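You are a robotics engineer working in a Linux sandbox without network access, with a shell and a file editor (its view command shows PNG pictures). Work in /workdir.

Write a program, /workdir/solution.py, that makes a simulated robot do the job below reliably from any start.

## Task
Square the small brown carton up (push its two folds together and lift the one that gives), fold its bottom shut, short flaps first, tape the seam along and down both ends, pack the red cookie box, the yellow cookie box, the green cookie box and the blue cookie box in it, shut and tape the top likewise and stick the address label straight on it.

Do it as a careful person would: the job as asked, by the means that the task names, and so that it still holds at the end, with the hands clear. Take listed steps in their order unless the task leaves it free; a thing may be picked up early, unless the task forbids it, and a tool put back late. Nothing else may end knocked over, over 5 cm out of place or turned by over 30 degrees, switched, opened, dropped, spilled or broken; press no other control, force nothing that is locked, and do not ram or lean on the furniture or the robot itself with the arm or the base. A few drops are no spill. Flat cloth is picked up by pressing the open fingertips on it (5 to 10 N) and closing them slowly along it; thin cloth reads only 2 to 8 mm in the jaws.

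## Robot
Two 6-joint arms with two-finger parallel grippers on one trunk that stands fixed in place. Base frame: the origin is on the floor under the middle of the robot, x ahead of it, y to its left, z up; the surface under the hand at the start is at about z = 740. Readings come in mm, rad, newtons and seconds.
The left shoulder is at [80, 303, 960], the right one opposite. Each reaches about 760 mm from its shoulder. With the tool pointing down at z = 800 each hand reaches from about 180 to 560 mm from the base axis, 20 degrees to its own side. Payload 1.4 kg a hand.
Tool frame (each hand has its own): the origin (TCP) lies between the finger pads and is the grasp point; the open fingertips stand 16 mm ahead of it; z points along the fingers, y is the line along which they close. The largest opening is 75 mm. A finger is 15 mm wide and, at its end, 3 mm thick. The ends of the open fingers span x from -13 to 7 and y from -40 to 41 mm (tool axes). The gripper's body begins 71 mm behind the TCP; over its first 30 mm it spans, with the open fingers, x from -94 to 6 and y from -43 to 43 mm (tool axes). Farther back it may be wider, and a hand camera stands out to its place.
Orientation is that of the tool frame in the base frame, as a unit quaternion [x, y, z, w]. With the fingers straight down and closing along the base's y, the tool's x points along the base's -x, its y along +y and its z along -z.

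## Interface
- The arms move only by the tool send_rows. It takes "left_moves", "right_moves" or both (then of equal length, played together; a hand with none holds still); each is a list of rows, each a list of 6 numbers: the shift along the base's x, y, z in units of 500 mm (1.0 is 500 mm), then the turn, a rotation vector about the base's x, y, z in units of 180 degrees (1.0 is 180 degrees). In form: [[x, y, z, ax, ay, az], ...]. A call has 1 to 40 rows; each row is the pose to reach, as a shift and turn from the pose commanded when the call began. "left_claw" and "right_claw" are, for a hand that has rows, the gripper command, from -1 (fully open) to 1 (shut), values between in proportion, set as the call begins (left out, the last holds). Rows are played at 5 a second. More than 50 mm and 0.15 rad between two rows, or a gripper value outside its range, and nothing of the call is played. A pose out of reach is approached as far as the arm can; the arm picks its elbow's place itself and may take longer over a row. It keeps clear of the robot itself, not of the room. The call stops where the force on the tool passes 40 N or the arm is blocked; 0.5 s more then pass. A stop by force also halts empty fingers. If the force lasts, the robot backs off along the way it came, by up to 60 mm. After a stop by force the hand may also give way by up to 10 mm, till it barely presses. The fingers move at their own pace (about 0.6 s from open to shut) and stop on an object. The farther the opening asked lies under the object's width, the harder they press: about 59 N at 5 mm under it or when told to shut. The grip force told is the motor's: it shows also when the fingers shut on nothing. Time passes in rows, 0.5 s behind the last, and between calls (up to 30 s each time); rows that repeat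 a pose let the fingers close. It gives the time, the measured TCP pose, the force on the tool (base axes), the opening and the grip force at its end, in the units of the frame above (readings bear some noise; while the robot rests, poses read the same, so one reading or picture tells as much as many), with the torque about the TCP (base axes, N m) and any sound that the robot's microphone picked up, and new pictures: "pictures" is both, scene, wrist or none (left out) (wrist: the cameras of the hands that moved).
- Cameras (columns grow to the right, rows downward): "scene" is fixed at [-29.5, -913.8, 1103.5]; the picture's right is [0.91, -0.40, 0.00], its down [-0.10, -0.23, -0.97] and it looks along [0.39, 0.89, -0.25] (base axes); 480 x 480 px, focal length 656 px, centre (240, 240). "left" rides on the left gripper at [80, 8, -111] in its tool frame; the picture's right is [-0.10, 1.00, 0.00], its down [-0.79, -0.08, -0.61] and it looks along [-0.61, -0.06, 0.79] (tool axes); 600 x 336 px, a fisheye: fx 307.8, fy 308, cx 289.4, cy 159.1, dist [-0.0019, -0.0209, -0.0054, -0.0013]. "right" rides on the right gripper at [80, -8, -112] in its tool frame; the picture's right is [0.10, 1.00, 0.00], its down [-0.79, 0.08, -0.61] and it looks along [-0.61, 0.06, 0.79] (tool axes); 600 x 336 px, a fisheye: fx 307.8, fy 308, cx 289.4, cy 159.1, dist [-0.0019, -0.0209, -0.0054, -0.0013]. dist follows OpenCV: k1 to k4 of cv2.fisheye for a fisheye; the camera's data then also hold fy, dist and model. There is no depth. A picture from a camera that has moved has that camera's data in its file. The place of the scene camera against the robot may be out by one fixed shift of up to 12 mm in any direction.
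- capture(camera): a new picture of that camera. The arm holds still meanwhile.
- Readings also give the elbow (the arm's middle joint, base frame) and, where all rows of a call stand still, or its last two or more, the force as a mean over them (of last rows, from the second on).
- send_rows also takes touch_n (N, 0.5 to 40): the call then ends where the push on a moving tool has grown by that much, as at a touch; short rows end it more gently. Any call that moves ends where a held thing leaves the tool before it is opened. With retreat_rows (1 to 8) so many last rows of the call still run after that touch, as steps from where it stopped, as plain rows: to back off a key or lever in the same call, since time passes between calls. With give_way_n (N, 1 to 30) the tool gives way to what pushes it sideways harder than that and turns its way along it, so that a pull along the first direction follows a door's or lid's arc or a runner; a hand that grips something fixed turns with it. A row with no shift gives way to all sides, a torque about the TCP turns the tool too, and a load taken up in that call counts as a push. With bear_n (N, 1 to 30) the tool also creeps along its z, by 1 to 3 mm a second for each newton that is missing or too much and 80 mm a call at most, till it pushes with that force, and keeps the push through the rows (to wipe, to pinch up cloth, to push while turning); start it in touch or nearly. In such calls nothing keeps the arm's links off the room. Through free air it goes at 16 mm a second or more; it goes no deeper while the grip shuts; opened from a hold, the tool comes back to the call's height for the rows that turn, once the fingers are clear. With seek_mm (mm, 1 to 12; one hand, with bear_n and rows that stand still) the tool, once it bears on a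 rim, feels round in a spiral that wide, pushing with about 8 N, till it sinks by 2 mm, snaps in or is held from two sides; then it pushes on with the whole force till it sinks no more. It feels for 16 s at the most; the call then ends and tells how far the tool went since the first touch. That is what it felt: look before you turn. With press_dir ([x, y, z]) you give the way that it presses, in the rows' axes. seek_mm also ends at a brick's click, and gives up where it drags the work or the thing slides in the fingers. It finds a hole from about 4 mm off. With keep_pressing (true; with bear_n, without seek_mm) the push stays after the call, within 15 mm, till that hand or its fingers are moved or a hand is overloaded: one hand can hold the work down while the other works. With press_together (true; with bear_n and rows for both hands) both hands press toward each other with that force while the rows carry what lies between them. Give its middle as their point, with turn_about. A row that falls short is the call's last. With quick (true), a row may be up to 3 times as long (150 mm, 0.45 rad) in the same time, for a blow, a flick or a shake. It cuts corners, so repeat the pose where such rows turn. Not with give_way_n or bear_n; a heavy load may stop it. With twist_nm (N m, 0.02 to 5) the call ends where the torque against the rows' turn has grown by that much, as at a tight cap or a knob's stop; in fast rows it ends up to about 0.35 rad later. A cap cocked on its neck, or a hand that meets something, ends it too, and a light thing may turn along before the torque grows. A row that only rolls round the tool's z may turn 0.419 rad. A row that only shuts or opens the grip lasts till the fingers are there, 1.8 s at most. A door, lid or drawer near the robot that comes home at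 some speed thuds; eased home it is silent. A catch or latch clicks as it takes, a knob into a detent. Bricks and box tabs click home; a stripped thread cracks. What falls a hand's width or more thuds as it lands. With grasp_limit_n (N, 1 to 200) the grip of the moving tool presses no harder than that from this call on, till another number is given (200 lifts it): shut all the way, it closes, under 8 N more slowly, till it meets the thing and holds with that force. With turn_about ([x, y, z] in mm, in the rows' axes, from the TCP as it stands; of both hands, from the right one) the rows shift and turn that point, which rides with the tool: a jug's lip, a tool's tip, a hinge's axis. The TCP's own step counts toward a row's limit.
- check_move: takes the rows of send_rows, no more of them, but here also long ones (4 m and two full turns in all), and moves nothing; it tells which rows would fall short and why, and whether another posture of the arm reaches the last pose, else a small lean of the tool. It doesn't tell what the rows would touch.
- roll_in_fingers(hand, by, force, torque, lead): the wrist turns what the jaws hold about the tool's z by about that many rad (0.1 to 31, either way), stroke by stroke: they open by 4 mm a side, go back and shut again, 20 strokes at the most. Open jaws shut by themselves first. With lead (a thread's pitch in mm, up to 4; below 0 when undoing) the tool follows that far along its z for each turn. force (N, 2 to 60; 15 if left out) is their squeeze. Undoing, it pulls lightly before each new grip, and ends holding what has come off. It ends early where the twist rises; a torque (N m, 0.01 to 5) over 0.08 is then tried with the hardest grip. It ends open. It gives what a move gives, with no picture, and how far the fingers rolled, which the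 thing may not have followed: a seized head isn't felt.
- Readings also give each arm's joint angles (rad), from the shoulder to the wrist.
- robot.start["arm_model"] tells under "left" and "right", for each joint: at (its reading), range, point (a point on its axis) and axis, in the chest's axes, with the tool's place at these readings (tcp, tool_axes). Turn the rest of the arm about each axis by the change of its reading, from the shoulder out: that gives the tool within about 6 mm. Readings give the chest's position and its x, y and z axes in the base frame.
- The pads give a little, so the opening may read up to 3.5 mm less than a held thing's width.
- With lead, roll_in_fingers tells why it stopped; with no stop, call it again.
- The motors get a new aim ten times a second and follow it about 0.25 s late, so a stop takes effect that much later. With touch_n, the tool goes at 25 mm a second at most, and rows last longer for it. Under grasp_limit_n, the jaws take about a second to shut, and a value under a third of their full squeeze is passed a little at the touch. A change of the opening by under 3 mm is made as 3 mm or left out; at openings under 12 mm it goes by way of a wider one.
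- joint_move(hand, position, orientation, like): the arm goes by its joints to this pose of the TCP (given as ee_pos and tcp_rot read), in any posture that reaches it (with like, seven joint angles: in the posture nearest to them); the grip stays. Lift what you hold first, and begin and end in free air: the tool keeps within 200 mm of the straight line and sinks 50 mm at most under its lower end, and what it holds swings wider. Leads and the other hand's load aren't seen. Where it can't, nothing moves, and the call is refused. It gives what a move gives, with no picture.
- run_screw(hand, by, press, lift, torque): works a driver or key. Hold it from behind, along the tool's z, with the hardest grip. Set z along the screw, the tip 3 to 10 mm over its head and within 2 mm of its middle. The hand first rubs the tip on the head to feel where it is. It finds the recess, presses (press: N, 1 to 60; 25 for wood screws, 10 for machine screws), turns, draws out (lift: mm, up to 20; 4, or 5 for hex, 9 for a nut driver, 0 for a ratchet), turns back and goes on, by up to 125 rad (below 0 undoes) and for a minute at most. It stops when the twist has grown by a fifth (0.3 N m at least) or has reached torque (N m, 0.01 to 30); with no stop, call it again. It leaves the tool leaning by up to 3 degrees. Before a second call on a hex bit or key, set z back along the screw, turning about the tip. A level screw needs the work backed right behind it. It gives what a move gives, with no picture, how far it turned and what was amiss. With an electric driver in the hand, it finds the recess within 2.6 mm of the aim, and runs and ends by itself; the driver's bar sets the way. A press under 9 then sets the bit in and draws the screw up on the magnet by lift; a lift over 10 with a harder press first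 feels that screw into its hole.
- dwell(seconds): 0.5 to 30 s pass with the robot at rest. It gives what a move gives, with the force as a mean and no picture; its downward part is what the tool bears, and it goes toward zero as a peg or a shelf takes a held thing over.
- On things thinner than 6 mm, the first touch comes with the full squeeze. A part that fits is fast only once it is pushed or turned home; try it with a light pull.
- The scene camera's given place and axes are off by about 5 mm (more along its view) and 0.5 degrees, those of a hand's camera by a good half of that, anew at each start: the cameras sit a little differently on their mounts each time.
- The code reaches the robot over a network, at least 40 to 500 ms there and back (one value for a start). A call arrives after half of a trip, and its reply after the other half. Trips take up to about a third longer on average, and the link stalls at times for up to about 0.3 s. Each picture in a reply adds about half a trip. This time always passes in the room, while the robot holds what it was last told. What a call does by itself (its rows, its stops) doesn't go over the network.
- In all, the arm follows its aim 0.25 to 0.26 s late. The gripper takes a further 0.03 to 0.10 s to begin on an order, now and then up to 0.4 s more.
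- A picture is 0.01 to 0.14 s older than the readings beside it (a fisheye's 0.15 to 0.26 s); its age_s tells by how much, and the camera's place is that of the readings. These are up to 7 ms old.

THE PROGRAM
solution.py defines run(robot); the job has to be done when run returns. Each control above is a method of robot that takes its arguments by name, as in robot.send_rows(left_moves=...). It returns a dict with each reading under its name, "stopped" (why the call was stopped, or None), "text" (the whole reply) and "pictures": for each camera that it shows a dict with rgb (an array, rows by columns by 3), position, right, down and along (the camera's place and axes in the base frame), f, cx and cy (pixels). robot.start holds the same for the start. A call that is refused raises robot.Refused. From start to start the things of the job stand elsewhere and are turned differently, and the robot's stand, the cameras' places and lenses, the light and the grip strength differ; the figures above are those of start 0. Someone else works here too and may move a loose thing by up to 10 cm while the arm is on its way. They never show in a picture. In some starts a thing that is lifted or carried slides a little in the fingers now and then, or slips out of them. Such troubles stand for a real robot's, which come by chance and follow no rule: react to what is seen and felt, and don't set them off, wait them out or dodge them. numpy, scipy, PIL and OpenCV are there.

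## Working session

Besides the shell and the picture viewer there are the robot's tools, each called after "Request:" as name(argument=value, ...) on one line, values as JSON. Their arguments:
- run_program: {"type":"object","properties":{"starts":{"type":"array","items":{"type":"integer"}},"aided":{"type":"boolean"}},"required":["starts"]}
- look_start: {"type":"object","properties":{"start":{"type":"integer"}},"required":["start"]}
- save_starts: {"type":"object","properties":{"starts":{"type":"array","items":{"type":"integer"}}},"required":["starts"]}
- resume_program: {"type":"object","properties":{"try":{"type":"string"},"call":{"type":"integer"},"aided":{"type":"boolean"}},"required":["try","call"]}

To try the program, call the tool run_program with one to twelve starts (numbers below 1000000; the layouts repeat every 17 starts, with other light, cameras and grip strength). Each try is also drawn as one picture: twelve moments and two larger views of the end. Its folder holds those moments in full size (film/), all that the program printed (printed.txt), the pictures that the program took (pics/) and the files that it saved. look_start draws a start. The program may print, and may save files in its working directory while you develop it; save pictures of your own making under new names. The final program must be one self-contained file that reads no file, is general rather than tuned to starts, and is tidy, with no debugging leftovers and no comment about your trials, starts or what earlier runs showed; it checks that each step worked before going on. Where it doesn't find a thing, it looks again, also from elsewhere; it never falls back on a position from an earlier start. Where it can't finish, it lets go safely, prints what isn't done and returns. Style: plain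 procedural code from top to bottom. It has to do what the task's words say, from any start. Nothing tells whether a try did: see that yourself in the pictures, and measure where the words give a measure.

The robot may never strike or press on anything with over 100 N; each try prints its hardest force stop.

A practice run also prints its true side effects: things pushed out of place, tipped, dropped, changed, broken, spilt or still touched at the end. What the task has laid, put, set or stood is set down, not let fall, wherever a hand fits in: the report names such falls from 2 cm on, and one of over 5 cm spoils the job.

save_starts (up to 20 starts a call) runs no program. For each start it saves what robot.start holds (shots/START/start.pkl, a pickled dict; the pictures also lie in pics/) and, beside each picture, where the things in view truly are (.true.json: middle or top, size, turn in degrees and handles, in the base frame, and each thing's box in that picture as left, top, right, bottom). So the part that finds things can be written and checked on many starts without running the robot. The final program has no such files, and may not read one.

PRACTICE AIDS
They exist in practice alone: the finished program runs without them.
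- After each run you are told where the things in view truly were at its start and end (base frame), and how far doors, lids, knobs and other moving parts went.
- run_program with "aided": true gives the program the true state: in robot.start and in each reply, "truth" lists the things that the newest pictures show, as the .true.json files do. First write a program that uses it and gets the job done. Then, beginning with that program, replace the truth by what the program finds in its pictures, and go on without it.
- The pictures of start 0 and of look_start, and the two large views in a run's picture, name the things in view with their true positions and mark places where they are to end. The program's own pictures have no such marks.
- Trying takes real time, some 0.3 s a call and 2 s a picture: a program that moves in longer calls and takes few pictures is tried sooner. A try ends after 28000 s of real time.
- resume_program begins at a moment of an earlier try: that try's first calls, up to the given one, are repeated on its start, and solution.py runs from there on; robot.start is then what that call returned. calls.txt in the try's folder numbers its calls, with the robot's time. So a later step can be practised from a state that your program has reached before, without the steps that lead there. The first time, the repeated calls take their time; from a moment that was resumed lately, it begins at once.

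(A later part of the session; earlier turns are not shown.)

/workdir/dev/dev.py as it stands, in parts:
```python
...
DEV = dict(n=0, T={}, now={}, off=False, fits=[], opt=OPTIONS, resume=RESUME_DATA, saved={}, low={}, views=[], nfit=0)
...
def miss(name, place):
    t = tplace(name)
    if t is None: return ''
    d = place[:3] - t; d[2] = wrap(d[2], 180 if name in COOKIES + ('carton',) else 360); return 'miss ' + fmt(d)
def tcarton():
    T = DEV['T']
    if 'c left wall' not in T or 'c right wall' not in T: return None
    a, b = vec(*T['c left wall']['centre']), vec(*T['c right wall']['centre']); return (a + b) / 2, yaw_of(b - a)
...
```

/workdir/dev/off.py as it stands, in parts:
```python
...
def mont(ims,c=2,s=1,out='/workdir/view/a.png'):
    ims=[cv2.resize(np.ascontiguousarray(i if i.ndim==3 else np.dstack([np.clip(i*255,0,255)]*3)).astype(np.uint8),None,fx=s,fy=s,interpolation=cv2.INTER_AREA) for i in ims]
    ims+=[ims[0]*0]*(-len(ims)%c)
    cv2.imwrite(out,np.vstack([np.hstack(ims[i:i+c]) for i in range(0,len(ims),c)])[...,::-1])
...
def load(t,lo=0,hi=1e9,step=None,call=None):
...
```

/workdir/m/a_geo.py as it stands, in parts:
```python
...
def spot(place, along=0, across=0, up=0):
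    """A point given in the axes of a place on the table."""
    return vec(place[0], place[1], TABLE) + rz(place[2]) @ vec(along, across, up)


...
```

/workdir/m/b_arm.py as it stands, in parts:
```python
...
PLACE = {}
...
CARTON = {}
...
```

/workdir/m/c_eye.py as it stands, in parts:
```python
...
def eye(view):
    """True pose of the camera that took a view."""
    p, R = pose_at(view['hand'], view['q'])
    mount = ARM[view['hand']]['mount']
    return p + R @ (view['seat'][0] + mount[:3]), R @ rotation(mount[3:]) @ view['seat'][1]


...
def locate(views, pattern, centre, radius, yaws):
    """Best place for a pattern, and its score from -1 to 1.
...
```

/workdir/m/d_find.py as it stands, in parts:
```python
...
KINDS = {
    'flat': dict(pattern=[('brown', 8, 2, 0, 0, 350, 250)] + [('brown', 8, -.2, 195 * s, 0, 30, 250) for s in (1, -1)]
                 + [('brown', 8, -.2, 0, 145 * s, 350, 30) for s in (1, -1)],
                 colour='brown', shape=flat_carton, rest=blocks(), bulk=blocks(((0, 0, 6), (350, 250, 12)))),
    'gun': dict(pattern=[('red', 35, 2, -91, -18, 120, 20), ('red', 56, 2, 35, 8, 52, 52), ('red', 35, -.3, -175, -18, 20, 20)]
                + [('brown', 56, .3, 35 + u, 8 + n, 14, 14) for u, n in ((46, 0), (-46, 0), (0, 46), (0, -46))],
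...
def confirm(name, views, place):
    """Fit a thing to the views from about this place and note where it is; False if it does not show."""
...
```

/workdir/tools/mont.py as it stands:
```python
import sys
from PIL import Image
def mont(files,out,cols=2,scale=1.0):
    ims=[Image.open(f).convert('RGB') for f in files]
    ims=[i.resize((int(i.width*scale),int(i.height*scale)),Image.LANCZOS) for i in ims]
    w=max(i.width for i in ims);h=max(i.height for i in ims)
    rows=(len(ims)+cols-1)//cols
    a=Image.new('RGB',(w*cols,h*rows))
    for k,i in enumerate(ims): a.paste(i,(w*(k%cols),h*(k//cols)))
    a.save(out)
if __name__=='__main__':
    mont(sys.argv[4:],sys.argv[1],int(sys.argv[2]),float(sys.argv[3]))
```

```bash
cd /workdir && ls runs/108_start0 | head -60; cat dev/off.py; ls dev tools m; cat tools/mk.py
```

```text
calls.txt
film
film.png
fit064_01.jpg
fit064_02.jpg
fit064_03.jpg
fit064_04.jpg
fit064_05.jpg
fit064_06.jpg
fit064_07.jpg
fit064_08.jpg
fit067_09.jpg
fit075_10.jpg
fit077_11.jpg
fit084_12.jpg
fit086_13.jpg
fit105_14.jpg
fit105_15.jpg
fit105_16.jpg
fit105_17.jpg
fit105_18.jpg
fit105_19.jpg
fit115_20.jpg
fit117_21.jpg
fit119_22.jpg
log.txt
pics
printed.txt
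solution.py
state.pkl
# offline use: exec(open('/workdir/dev/off.py').read())
import glob,pickle,time,sys,os
for _f in sorted(glob.glob('/workdir/m/*.py')): exec(compile(open(_f).read(),_f,'exec'))
np.set_printoptions(precision=1, suppress=True, linewidth=190)
exec(compile(open('/workdir/dev/dev.py').read().replace('RESUME_DATA','None').replace('OPTIONS','{}'),'dev.py','exec'))
DEV['off']=True
class _R: pass
def setup(s=0):
    r=_R(); r.start=pickle.load(open(f'/workdir/shots/{s}/start.pkl','rb')); begin(r)
setup()
def mont(ims,c=2,s=1,out='/workdir/view/a.png'):
    ims=[cv2.resize(np.ascontiguousarray(i if i.ndim==3 else np.dstack([np.clip(i*255,0,255)]*3)).astype(np.uint8),None,fx=s,fy=s,interpolation=cv2.INTER_AREA) for i in ims]
    ims+=[ims[0]*0]*(-len(ims)%c)
    cv2.imwrite(out,np.vstack([np.hstack(ims[i:i+c]) for i in range(0,len(ims),c)])[...,::-1])
def dq(h,pose): return np.degrees(joints(h,pose)).round()
def load(t,lo=0,hi=1e9,step=None,call=None):
    saved,raw,st=pickle.load(open(glob.glob(f'/workdir/runs/{t}/state.pkl')[-1],'rb'))
    if step is not None: st=pickle.loads(saved[step])
    if call is not None: st=pickle.loads(zlib.decompress(saved[-1-call]))
    DEV['T']=st.get('T',{})
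    for k,v in STORES().items(): v.clear(); v.update(st.get(k,{}))
    if 'carton' in PLACE: set_carton()
    out=[]
    for n,h,p,now,T in raw:
        if lo<=n<=hi:
            NOW.update(now); v=develop(h,dict(p,rgb=cv2.imdecode(p['rgb'],1))); v.update(n=n,T=T); out.append(v); DEV['T']=T
    return out
class Dry:
    "a robot that does exactly what it is told"
    def send_rows(self,**a):
        r={k:v for k,v in NOW.items() if k.startswith(('left_','right_','t'))}; r.update(stopped=None,text='')
        for h in HANDS:
            if h+'_moves' in a:
                p,R,_=ARM[h]['sent']; row=np.array(a[h+'_moves'][-1]); p=p+row[:3]*500; R=rotation(row[3:]*np.pi)@R
                r[h+'_ee_pos']=p; r[h+'_tcp_rot']=Rotation.from_matrix(R).as_quat()
                if h in DEV['lastpose']: r[h+'_joint angles']=np.insert(joints(h,DEV['lastpose'][h]),2,0)
            if h+'_claw' in a: r[h+'_opening']=max((1-a[h+'_claw'])*37.5,DEV.get('held',2))
        o=[]
        for h,L in DEV['track'].items():
            q=np.array([joints(h,p) for p in L]); w=r[h+'_opening']; names=list(SOLID)+['arm']
            g={k:round(float(clearance(h,q,w,[x for x in names if x!=k]).min())) for k in names}
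            if len(DEV['track'])==2: g['arm']=round(min(float(ball_gap(*[np.concatenate(body(k,joints(k,DEV['track'][k][i]),r[k+'_opening'])) for k in HANDS]))-25 for i in range(len(L))))
            m=np.degrees(np.minimum(q-LOW,HIGH-q).min(0)); g={k:v for k,v in g.items() if v<DEV.get('thr',15) and k not in DEV.get('mute',())}
            if m.min()<DEV.get('sthr',12) or g: o.append('%s J%d:%.0f %s'%(h[0],m.argmin()+1,m.min(),' '.join('%s=%d'%x for x in g.items())))
        DEV['track']={}
        if o:
            f=[f for f in traceback.extract_stack() if '/m/' in f.filename and 'b_arm' not in f.filename]
            print('  ',f and '%s:%d'%(f[-1].name,f[-1].lineno),' | '.join(o))
        return r
def dry(**k):
    global watch
    ROBOT['link']=Dry(); DEV.update(dry=True,track={},lastpose={},**k)
    def watch(h,pose): DEV['track'].setdefault(h,[]).append(pose); DEV['lastpose'][h]=pose
    for h in HANDS: NOW[h+'_joint angles']=np.insert(joints(h,aim(h)),2,0)
def scene(s,leaf=(680,50,0)):
    sys.path.insert(0,'/workdir/tools'); from lay import layout
    setup(); T=layout(s)
    for c in COOKIES: t=T[c+' cookie box']; put(c,(*t['centre'][:2],t['yaw']))
    t=T.get('red tape gun',dict(centre=(400,-270),yaw=8)); put('gun',(*t['centre'][:2],t['yaw'])); GUN['home']=PLACE['gun']
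    t=T['address label']; put('label',(*t['centre'][:2],t['yaw']+90)); put('leaflet',leaf)
    t=T.get('small brown carton',dict(centre=(430,80),yaw=-90)); put('flat',(*spot((*t['centre'][:2],t['yaw']),75)[:2],t['yaw']))
    SOLID['wall']=[block((0,0,0),(0,800*s,500),(3000,400,1000)) for s in (1,-1)]
    mark_table()
    for h in HANDS: ARM[h].update(aim=home(h)+(0,),sent=home(h)+(0,))
dev:
d1.py
dev.py
off.py
p.py

m:
a_geo.py
b_arm.py
c_eye.py
d_find.py
e_pose.py
f_cookie.py
g_open.py
h_flaps.py
i_tape.py
j_pack.py
z_run.py

tools:
b.py
cal1.py
cal2.py
cal3.py
camfit.py
e.py
ed.py
gunview.py
held.py
iks.py
iks2.py
l
lay.py
mk.py
mont.py
o
s
sq.py
top.py
tr.py
v.py
z.py
# mk.py [try=090_start0 step=3] [stop=5] [probe=file] | final
import sys,glob,pickle,zlib,base64
o=dict(a.split('=') for a in sys.argv[1:] if '=' in a)
src=''.join(open(f).read() for f in sorted(glob.glob('/workdir/m/*.py')))
if 'final' in sys.argv:
    src=''.join(l for l in src.splitlines(True) if not l.rstrip().endswith('#D')).rstrip()+'\n'
else:
    res='None'
    if 'try' in o:
        b=pickle.load(open(f"/workdir/runs/{o['try']}/state.pkl",'rb'))[0]; b=b[int(o['step'])] if 'step' in o else zlib.decompress(b[-1-int(o['call'])])
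        res=repr(base64.b64encode(zlib.compress(b)).decode()); print('resume',o['try'],'call',pickle.loads(b)['n'])
    src+=open('/workdir/dev/dev.py').read().replace('RESUME_DATA',res).replace('OPTIONS',repr({k:int(v) for k,v in o.items() if k in ('stop','first')}))
    if 'probe' in o: src+=open('/workdir/dev/'+o['probe']+'.py').read()
compile(src,'solution.py','exec'); open('/workdir/solution.py','w').write(src)
```

```bash
cd /workdir && python3 tools/mont.py view/a.png 2 1 runs/108_start0/fit115_20.jpg runs/108_start0/fit117_21.jpg runs/108_start0/fit119_22.jpg runs/108_start4/fit14[6-9]* runs/108_start4/fit15[0-3]*; cat dev/dev.py; cat m/g_open.py
```

```text
import pickle, base64, zlib, time, traceback
np.set_printoptions(precision=1, suppress=True, linewidth=190)
DEV = dict(n=0, T={}, now={}, off=False, fits=[], opt=OPTIONS, resume=RESUME_DATA, saved={}, low={}, views=[], nfit=0)
def fmt(a): return ('%.1f' % a if abs(a) >= 2 else '%.2f' % a) if isinstance(a, (float, np.floating)) else ' '.join(str(a).split()).replace('[ ', '[')
def log(*a):
    s = '#%d ' % DEV['n'] + ' '.join(map(fmt, a))
    if DEV['off']: print(s)
    else: open('log.txt', 'a').write(s + '\n')
def why(h, q, w=None):
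    names = list(SOLID) + ['arm']; g = {k: round(float(clearance(h, q, w, [x for x in names if x != k]))) for k in names}
    return {k: v for k, v in sorted(g.items(), key=lambda x: x[1])[:2]}
def watch(h, pose):
    s = slack(h, pose)
    if s < min(3, DEV['low'].get(h, (9,))[0]): DEV['low'][h] = (s, np.degrees(joints(h, pose)).round())
def show_fit(views, boxes, found):
    ims = []
    for v, (m, e, n, _) in list(zip(views, found))[-(99 if DEV['off'] else 4):]:
        im = v['rgb'].copy(); im[v['open'] < .5] //= 2
        for p in e: cv2.circle(im, np.round(p).astype(int).tolist(), 2, (255, 0, 255), -1)
        for p in pixels(v, mark_points(boxes, m)[0]): cv2.circle(im, np.round(p).astype(int).tolist(), 1, (0, 255, 0), -1)
        ims.append(im)
    DEV['fits'] = ims
    if not DEV['off'] and ims:
        DEV['nfit'] += 1; cv2.imwrite('fit%03d_%02d.jpg' % (DEV['n'], DEV['nfit'] % 100), np.hstack(ims)[..., ::-1])
def _note(r):
    if r.get('truth') is not None:
        DEV['now'] = {t['name'].replace('small brown carton', 'c').replace(' cookie box', '').replace('red tape ', '').replace('address ', '').strip(): {k: v for k, v in t.items() if k != 'box'} for t in r['truth']}; DEV['T'].update(DEV['now'])
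_ask = ask
def keep(): DEV['saved'][-DEV['n'] - 1] = zlib.compress(pickle.dumps(dict(STORES(), n=DEV['n'], T=DEV['T'], step=DEV.get('step'))))
def ask(control, **a):
    if not DEV['off']: keep()
    r = _ask(control, **a); DEV['n'] += 1; _note(r)
    odd = [k + ': ' + str(r[k]) for k in r if not k.startswith(('left_', 'right_', 'chest', 'left joints', 'right joints', 'stop')) and k not in ('t', 'text', 'pictures', 'truth', 'taken')]
    if control == 'check_move': log('?', r['text'][:110])
    elif odd or r['stopped']: log('!', r['stopped'] or '', *odd)
    for h, v in DEV['low'].items(): log('low slack', h, *v)
    DEV['low'] = {}
    return r
_develop = develop
def develop(hand, picture):
    if not DEV['off']: DEV['views'].append((DEV['n'], hand, dict(picture, rgb=cv2.imencode('.png', picture['rgb'])[1]), {k: v for k, v in NOW.items() if k not in ('pictures', 'truth', 'text', 'arm_model')}, dict(DEV['T'])))
    return _develop(hand, picture)
def truth(name):
    t = DEV['T'].get(name)
    return t and '%s%s y%s t%s' % ('' if name in DEV['now'] else '(old)', vec(*t['centre']), t.get('yaw'), t.get('tilt'))
STORES = lambda: {k: v for k, v in globals().items() if k in ('ARM', 'PLACE', 'SOLID', 'CARTON', 'GUN', 'ROOM')}
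def run(robot):
    begin(robot); _note(robot.start); first = 0
    if DEV['resume']:
        st = pickle.loads(zlib.decompress(base64.b64decode(DEV['resume'])))
        for k, v in STORES().items(): v.clear(); v.update(st.get(k, {}))
        if 'carton' in PLACE: set_carton()
        DEV['n'] = st['n']; DEV['T'] = {**st['T'], **DEV['T']}; first = DEV['opt'].get('first', st['step'])
    try:
        for k in range(first, len(STEPS) + 1):
            DEV['step'] = k; DEV['saved'][k] = pickle.dumps(dict(STORES(), n=DEV['n'], T=DEV['T'], step=k))
            if k == len(STEPS) or k == DEV['opt'].get('stop'): print('OK to', k, '#', DEV['n']); break
            log('==', k, STEPS[k][0], 't %.0f cpu %.0f' % (NOW['t'], time.process_time())); STEPS[k][1](*STEPS[k][2:])
        if 'probe' in globals(): probe()
    except Exception as e:
        log(repr(e) + str([(f.name, f.line[:40]) for f in traceback.extract_tb(e.__traceback__)][:0:-1]) if not isinstance(e, RuntimeError) else 'FAIL %s %s' % (e, [f.name for f in traceback.extract_tb(e.__traceback__)][1:])); print('FAIL', k, '#', DEV['n'], str(e)[:100])
    keep(); pickle.dump((DEV['saved'], DEV['views'], STORES()), open('state.pkl', 'wb'))
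def tplace(name):
    T = DEV['T']
    if name == 'flat':
        if 'c' not in T: return None
        p = vec(*T['c']['centre'][:2], T['c']['yaw']); return vec(*spot(p, 75)[:2], p[2])
    if name == 'carton': return tcarton() and vec(*tcarton()[0][:2], tcarton()[1])
    t = T.get({'leaflet': 'carton leaflet'}.get(name, name))
    return t and vec(*t['centre'][:2], t['yaw'] + 90 * (name in ('label', 'leaflet')))
def miss(name, place):
    t = tplace(name)
    if t is None: return ''
    d = place[:3] - t; d[2] = wrap(d[2], 180 if name in COOKIES + ('carton',) else 360); return 'miss ' + fmt(d)
def tcarton():
    T = DEV['T']
    if 'c left wall' not in T or 'c right wall' not in T: return None
    a, b = vec(*T['c left wall']['centre']), vec(*T['c right wall']['centre']); return (a + b) / 2, yaw_of(b - a)
def state(tag='', hands=HANDS):
    T = DEV['now']; o = []
    for h in hands:
        d = where(h)[0] + 16 * where(h)[1][:, 2] - aim(h)[0] - 16 * aim(h)[1][:, 2]
        o.append('%s d%s F%s w%.0f' % (h[0], fmt(d.round().astype(int)), fmt(np.round(NOW[h + '_ft_force']).astype(int)), opening(h)))
    if 'c left wall' in T and 'c right wall' in T: o.append('mid %s y%.0f' % (fmt(tcarton()[0].round().astype(int)), tcarton()[1]))
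    if 'c' in T: o.append('t%s' % T['c']['tilt'])
    w = [T[k]['now'] if k != 'c back wall' else 180 - T[k]['now'] for k in ('c left wall', 'c right wall', 'c back wall') if k in T]
    if w: o.append('th%.0f' % w[0])
    o += [k.split()[1][0].upper() + k.split()[2][0] + '%.0f' % T[k]['now'] for k in sorted(T) if 'flap' in k and abs(T[k]['now']) > 2.5 and (abs(T[k]['now'] - 90) > 2.5 or CARTON.get('rim') == 175 or 'top' in k)]
    if not DEV.get('dry'): log(tag, *o)
def gunstate(tag=''):
    if DEV.get('dry'): return
    p, R = where('right'); G = R @ GUN['grip'][1].T; o = p - G @ GUN['grip'][0]; t = DEV['now'].get('gun'); c = DEV['T']['c inside']
    F = rz(c['yaw'] + 180 * (abs(wrap(c['yaw'] + 90)) < 90)); r = (o + G @ ROLLER - vec(*c['top'][:2], TABLE + CARTON['rim'] + 3)) @ F
    m = tcarton(); T = DEV['now']
    log(tag, 'rol', r.round().astype(int), 'e%.0f ln%.0f y%.0f' % (np.degrees(np.arctan2(-G[2, 0], -G[:, 0] @ F[:, 0])), np.degrees(np.arcsin(G[2, 2])), wrap(yaw_of(G[:, 2] @ F) - 90, 180)),
        'g', t and ((vec(*t['centre']) - o) @ G).round().astype(int), 'F', np.round(NOW['right_ft_force']).astype(int), 'c', m[0][:2].round().astype(int), round(m[1]),
        *[k.split()[1][0].upper() + k.split()[2][0] + '%.0f' % T[k]['now'] for k in sorted(T) if 'flap' in k and abs(T[k]['now']) > 2.5 and abs(T[k]['now'] - 90) > 2.5])
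# ---------------------------------------------------------------- squaring the carton up

def work_x():
    """How far ahead the carton is worked on: as far as the leaflet leaves room."""
    edge = np.array([vec(125, y, TABLE) for y in range(-180, 260, 40)])
    return max([x for x in range(380, 421, 5) if box_distance(edge + X * x, SOLID['leaflet'][0]).min() > 22] + [375])


def anchor_pose(place, push=0, back=0, slant=35, height=1):
    """The left fingers on or just over the table, against the fold that stays down."""
    point = spot(place, -179 - back, 0, height)
    force = push * (heading(place[2]) - .2 * Z * (height < 2))
    return pushing('left', tip(point, ori(place[2] + 90, 8, -slant)), (point, force))


def lifter_pose(place, angle, push=0, press=0, back=0):
    """The right fingers round the fold that gives, with the short wall raised by this angle."""
    sin, cos = np.sin(np.radians(angle)), np.cos(np.radians(angle))
    point = spot(place, 25 + 150 * cos + max(-2, (3 - 11 * cos) / max(sin, .3)) + back, 0, max(150 * sin - 5, 1))
    R = ori(place[2] + 90, np.interp(angle, (10, 50), (8, 12)), 30)
    return pushing('right', tip(point + 14 * R[:, 1], R), (point, -heading(place[2]) * push - Z * press))


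def slide_flat(goal):
    """One stroke toward the goal, with the fingertips of both hands pressed on the flat carton."""
    start = PLACE['flat']
    turn = np.clip(wrap(goal[2] - start[2]), -50, 50)

    def point(hand, s, height):
        return spot((*(start + (goal - start) * s)[:2], turn * (s - .5)), np.interp(start[0], (260, 400), (55, -15)),
                    95 * SIDE[hand], height)

    def poses(s, height, press=0, pull=0):
        both = {}
        for hand in HANDS:
            at = point(hand, s, height)
            R = ori(turn * (s - .5), np.interp(at[0], (300, 500), (-5, 35)), -10 * SIDE[hand])
            both[hand] = pushing(hand, tip(at, R), (at, pull * unit(point(hand, s + .01, height) - at) - press * Z))
        return both

    for hand in HANDS:
        travel(hand, poses(0, 45)[hand], jaw=0)
    move(poses(0, 12, 6), step=12, hold=1)
    move(*[poses(s, 12, 6, 3) for s in np.linspace(0, 1, 6)], step=12, turn=4, hold=2)
    state('slid')  #D
    move(poses(1, 12, 4), poses(1, 70))
    put('flat', (*goal[:2], start[2] + turn))


def opening_place():
    """A place for the flat carton at which the right hand is clear of the tape gun."""
    places = [vec(work_x(), y, -90) for y in range(0, 121, 10)]
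    ignore = COOKIES + ('flat', 'table', 'arm')
    return next((place for place in places if fits('right', [lifter_pose(place, 0, back=25)], 28, ignore, 6)), places[-1])


def lay_flat_straight():
    """Clear the cookie boxes away and slide the flat carton to where both hands get at its folds."""
    goal = opening_place()
    make_room([block((410, 0, 0), (0, 0, 0), (280, 520, 100)), block(goal, (0, 0, 0), (360, 260, 100)),
               block(goal, (-220, 15, 0), (100, 130, 100))])
    for _ in range(8):
        place = sight('flat', PLACE['flat'][2] + np.arange(-60, 61, 4))
        if length((place - goal)[:2] * (1.5, 1)) < 18 and abs(wrap(place[2] - goal[2])) < 6:
            return
        slide_flat(goal)
    raise RuntimeError('the flat carton could not be laid straight')


def lying_carton(x):
    """Boxes of the open tube; x is the place of the flat carton and the angle of its short walls."""
    lean = heading(x[2]) * np.cos(np.radians(x[3])) + Z * np.sin(np.radians(x[3]))
    ends = [(spot(x, u, 0, 3) + 75 * lean, rz(x[2]) @ ry(-x[3]), vec(75, 122, 1.5)) for u in (-176.5, 26.5)]
    return ends + [(spot(x, -75, 0, z) + up * lean, rz(x[2]), vec(100, 125, 1.5)) for z, up in ((1.5, 0), (4.5, 150))]


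def crack_open(slant, most):
    """Push the folds together and lift the one that gives; where the carton stays shut, lay it down again."""
    place = PLACE['flat']

    def poses(angle, push=0, press=0, back=0):
        return {'left': anchor_pose(place, push, back, slant), 'right': lifter_pose(place, angle, push, press, back)}

    for hand, width in zip(HANDS, (0, 28)):
        travel(hand, above(poses(0, back=15)[hand], 35), jaw=width)
    move(poses(0, back=15), poses(0, 3, 1), poses(0, 9, 2), step=6, hold=1)
    for angle, push, press in ((7, 9, 0), (7, 15, 0), (7, most, 0), (14, 15, 1), (22, 9, 1.5), (35, 7, 2), (48, 5, 2.5)):
        move(poses(angle, push, press), step=6, hold=1)
        state((angle, push))  #D
    lag = [where(hand)[0] - aim(hand)[0] for hand in HANDS]
    if (lag[1] - lag[0]) @ heading(place[2]) < 15:
        return True
    move(poses(25, 5), poses(0, 2), poses(0, back=15), step=10)
    move({hand: above(aim(hand), 60) for hand in HANDS})
    return False


def square_up():
    """Open the flat carton and bend it past square, so that it stays a tube."""
    for slant, most in ((35, 19), (42, 22), (35, 24), (48, 24), (38, 26)):
        lay_flat_straight()
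        if crack_open(slant, most):
            break
    else:
        raise RuntimeError('the flat carton did not give')
    start, end = PLACE['flat'], vec(work_x(), -20, -90)
    for share, height, angle, push, press in ((0, 3, 65, 4, 3), (.1, 6, 80, 3, 3), (1, 7, 85, 2.5, 3), (1, 7, 96, 2.5, 8)):
        place = start + (end - start) * share
        move({'left': anchor_pose(place, push + share, height=height), 'right': lifter_pose(place, angle, push, press)}, step=10, hold=1)
        state(angle)  #D
    go('left', above(anchor_pose(place, back=50), 70), above(anchor_pose(place, back=90), 170))
    go('right', *[lifter_pose(place, angle, 1, press) for angle, press in ((108, 7), (120, 6), (130, 6), (139, 6))], step=10, hold=14)
    state(139)  #D
    go('right', *[lifter_pose(place, angle) for angle in (135, 120, 105, 92)], above(lifter_pose(place, 88, back=40), 30), step=10)
    state('off')  #D
    SOLID['flat'] = lying_carton((*place, 85))
    views = look_from('right', spot(place, -60, -60, 80), vec(-190, -150, 230))
    x, share = max((fit(views, 'brown', lying_carton, (*spot(place, -slid)[:2], place[2], angle), vec(10, 10, 5, 10), lambda x: around('flat'))
                    for slid in (0, 20, 40) for angle in (84, 72)), key=lambda found: found[1])
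    log('tube', x, share, miss('flat', x))  #D
    PLACE['flat'], SOLID['flat'] = x[:3], lying_carton(x)
    CARTON['angle'] = x[3]
    if share < SURE or x[3] < 65:
        raise RuntimeError('the carton did not stay open')


def stand_on_its_top():
    """Take the tube by its upper bottom flap, swing it upright in the air and set it down bottom up."""
    place, angle = PLACE['flat'], np.radians(CARTON['angle'])
    start = spot(place, 150 * np.cos(angle) - 45, -98, 5 + 150 * np.sin(angle))
    tipped = start + heading(place[2] + 90) * 70 + Z * 85
    CARTON.update(rim=175, folds=[0, 0, 0, 0])
    goal = vec(388, -15, -90)
    end = hinge_of(goal, FAR, -30)

    def pose(point, lean=57, share=0):
        return pinch('right', point + (end - tipped) * (share, share, 0), (place[2] + 90) * (1 - share), lean, 38, 0)

    travel('right', behind(pose(start + 4 * Z), 58), jaw=70)
    go('right', pose(start + 4 * Z), step=15, hold=1)
    go('right', pose(start + 20 * Z + 8 * X), pose(tipped), jaw=13, step=15)
    if not .4 < grip('right', 0) < 10:
        raise RuntimeError('the fingers missed the flap')
    state('pinched')  #D
    del SOLID['flat']
    go('right', *[pose(tipped + Z * up, lean, share) for up, lean, share in ((30, 57, 0), (55, 38, .3), (50, 20, .7), (18, 4, 1))],
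       step=20, turn=5, hold=1)
    state('turned')  #D
    go('right', pinch('right', end, 0, 0, 38, 44), step=8, hold=1)
    state('down')  #D
    shift('right', Z * (where('right')[0] - aim('right')[0] - 6))
    set_carton(goal)

Traceback (most recent call last):
  File "/workdir/tools/mont.py", line 12, in <module>
    mont(sys.argv[4:],sys.argv[1],int(sys.argv[2]),float(sys.argv[3]))
    ~~~~^^^^^^^^^^^^^^^^^^^^^^^^^^^^^^^^^^^^^^^^^^^^^^^^^^^^^^^^^^^^^^
  File "/workdir/tools/mont.py", line 4, in mont
    ims=[Image.open(f).convert('RGB') for f in files]
         ~~~~~~~~~~^^^
FileNotFoundError: [Errno 2] No such file or directory: 'runs/108_start4/fit15[0-3]*'
```

View /workdir/view/a.png

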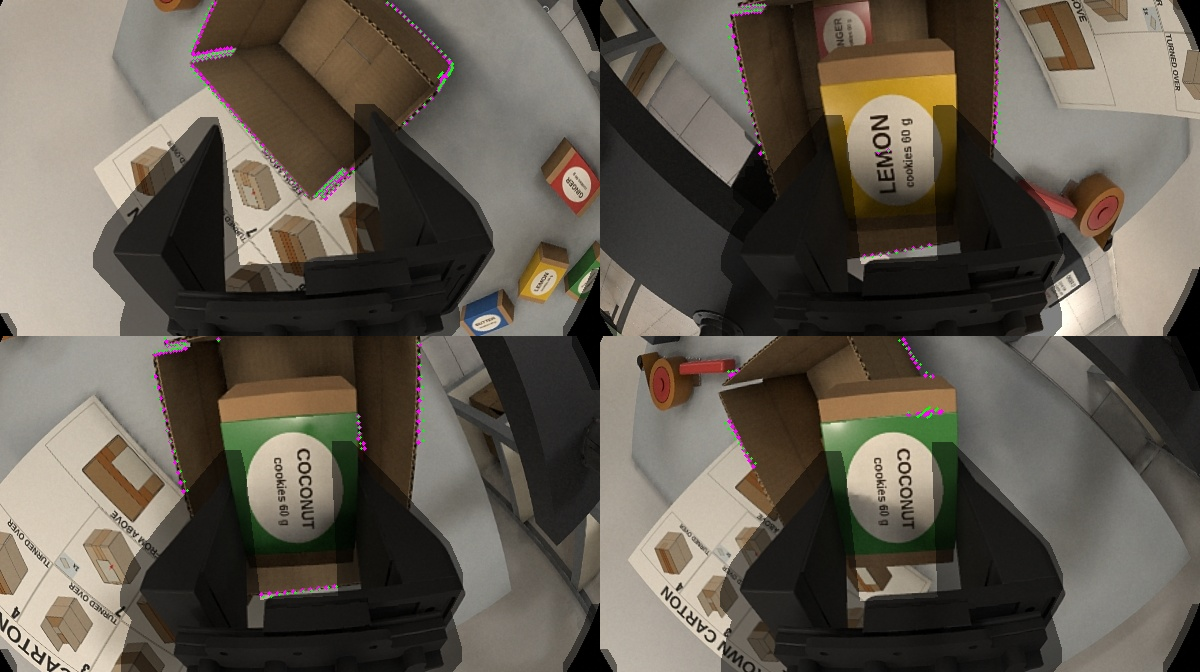

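```bash
cd /workdir && cat > /tmp/a.py <<'E'
exec(open('/workdir/dev/off.py').read())
ims=[]
for t,lo,hi in (('108_start0',113,120),('108_start4',145,152)):
    V=load(t,lo,hi,step=4)
    print(t,[v['n'] for v in V], PLACE['carton'])
    for v in V:
        print(eye(v)[0], tcarton())
        im=v['rgb'].copy(); im[v['open']<.5]//=2; ims.append(im)
mont(ims,3,.75)
E
tools/o
```

```text
108_start0 [115, 117, 119] [388. -15. -90.]
[ 287.    68.4 1188.9] (array([389.5,  -3. , 866.5]), np.float64(-89.71914058531661))
[ 243.8  -51.5 1211.9] (array([389.5,  -3. , 866.5]), np.float64(-89.71914058531661))
[ 403.2  116.3 1187.8] (array([389.5,  -3. , 866.5]), np.float64(-89.71914058531661))
108_start4 [147, 149] [388. -15. -90.]
[ 285.7   89.9 1188.8] (array([391.5,  -9.5, 865.5]), np.float64(-89.71775706372915))
[ 240.4  -52.4 1212.8] (array([391.5,  -9.5, 865.5]), np.float64(-89.71775706372915))
```

View /workdir/view/a.png

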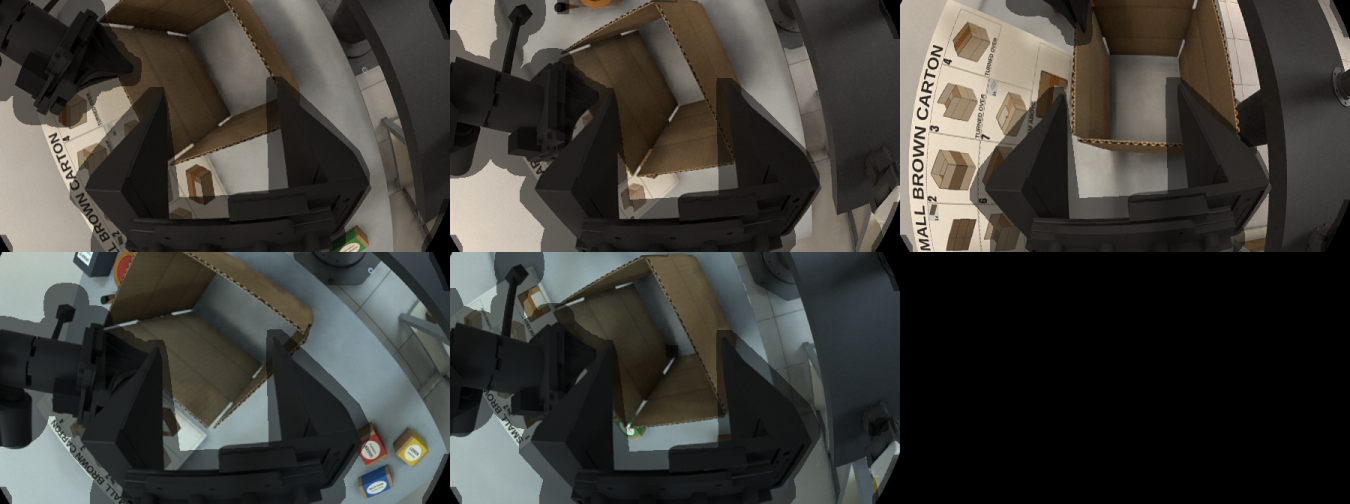

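```bash
cd /workdir && cat > /tmp/a.py <<'E'
exec(open('/workdir/dev/off.py').read())
ims=[]
def pat():
    top=KINDS['carton']['top']
    walls=[('brown',z,.3,*p) for z in np.linspace(8,top-8,3) for s in (1,-1) for p in ((100*s,0,6,140),(0,75*s,190,6))]
    ring=[('brown',z,-.3,*p) for z in (0,top) for s in (1,-1) for p in ((118*s,0,20,150),(0,93*s,200,20))]
    return walls+ring
for t,lo,hi,st in (('108_start0',113,120,4),('108_start4',145,152,4),('107_start0',229,234,9),('107_start0',205,219,8)):
    V=load(t,lo,hi,step=st)
    print(t,[v['n'] for v in V], PLACE['carton'], CARTON)
    P=PLACE['carton'].copy()
    for v in V:
        DEV['T']=v['T']
        pl,sc=locate([v],pat(),spot(P),150,P[2]+np.arange(-48,49,4)); print('loc',pl,sc,miss('carton',pl))
        confirm('carton',[v],pl)
        confirm('carton',[v],P); ims+=DEV['fits']
mont(ims,3,.75)
E
tools/o
```

```text
108_start0 [115, 117, 119] [388. -15. -90.] {'angle': np.float64(85.5843382643726), 'rim': 175, 'folds': [0, 0, 0, 0]}
loc [392.  -7. -86.] 0.30720508 miss [2.5 -3.5 3.7]
#0 carton [389.3 -4.5 -90.3 -2.3] 0.88 miss [-0.2 -1. -0.6]
#0 carton [389.2 -6. -90.3 -1.2] 0.87 miss [-0.3 -2.5 -0.6]
loc [392.  -3. -94.] 0.36063114 miss [2.5 0.5 -4.3]
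#0 carton [389.8 -2.7 -90. -4.9] 0.88 miss [0.3 0.8 -0.2]
#0 carton [389.7 -2.8 -89.7 -5.2] 0.89 miss [0.2 0.7 0. ]
loc [388. -11. -94.] 0.28954783 miss [-1.5 -8. -4.3]
#0 carton [385.3 -10.1 -90.9 -1.6] 0.94 miss [-4.2 -7.1 -1.2]
#0 carton [385.4 -10.3 -90.8 -1.7] 0.94 miss [-4.1 -7.3 -1. ]
108_start4 [147, 149] [388. -15. -90.] {'angle': np.float64(87.47792588958795), 'rim': 175, 'folds': [0, 0, 0, 0]}
loc [396.   1. -86.] 0.2838888 miss [4.5 10.5 3.7]
#0 carton [393.9 -10.7 -89.9 -4.3] 0.84 miss [2.4 -1.2 -0.2]
#0 carton [393.8 -10.9 -90. -4.3] 0.85 miss [2.3 -1.4 -0.3]
loc [400.  -7. -94.] 0.35012838 miss [8.5 2.5 -4.3]
#0 carton [395.8 -6.9 -90. -4.9] 0.95 miss [4.3 2.6 -0.3]
#0 carton [395.6 -7.1 -89.7 -5.2] 0.95 miss [4.1 2.4 0. ]
107_start0 [231] [425.   0. -90.] {'angle': np.float64(85.04205334360344), 'rim': 103, 'place': array([419.1, -17.7, -90.5]), 'folds': [0, 0, 0, 0]}
loc [425.  -4. -90.] 0.42622328 miss [-1. -3.5 0.6]
#0 carton [424.5 -2.8 -91. 2.3] 0.61 miss [-1.5 -2.3 -0.4]
#0 carton [424.5 -2.8 -91. 2.4] 0.61 miss [-1.5 -2.3 -0.4]
107_start0 [218] [417.5 -11.2 -92.2] {'angle': np.float64(85.04205334360344), 'rim': 175, 'place': array([419.1, -17.7, -90.5]), 'folds': [90, 90, 90, 90]}
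loc [421.5 -11.2 -92.2] 0.4449241 miss [-1. 1.3 -2.5]
#0 carton [422.4 -9.1 -88.6 -1.5] 0.85 miss [-0.1 3.4 1.1]
#0 carton [422.3 -9.1 -88.6 -1.5] 0.85 miss [-0.2 3.4 1.1]
```

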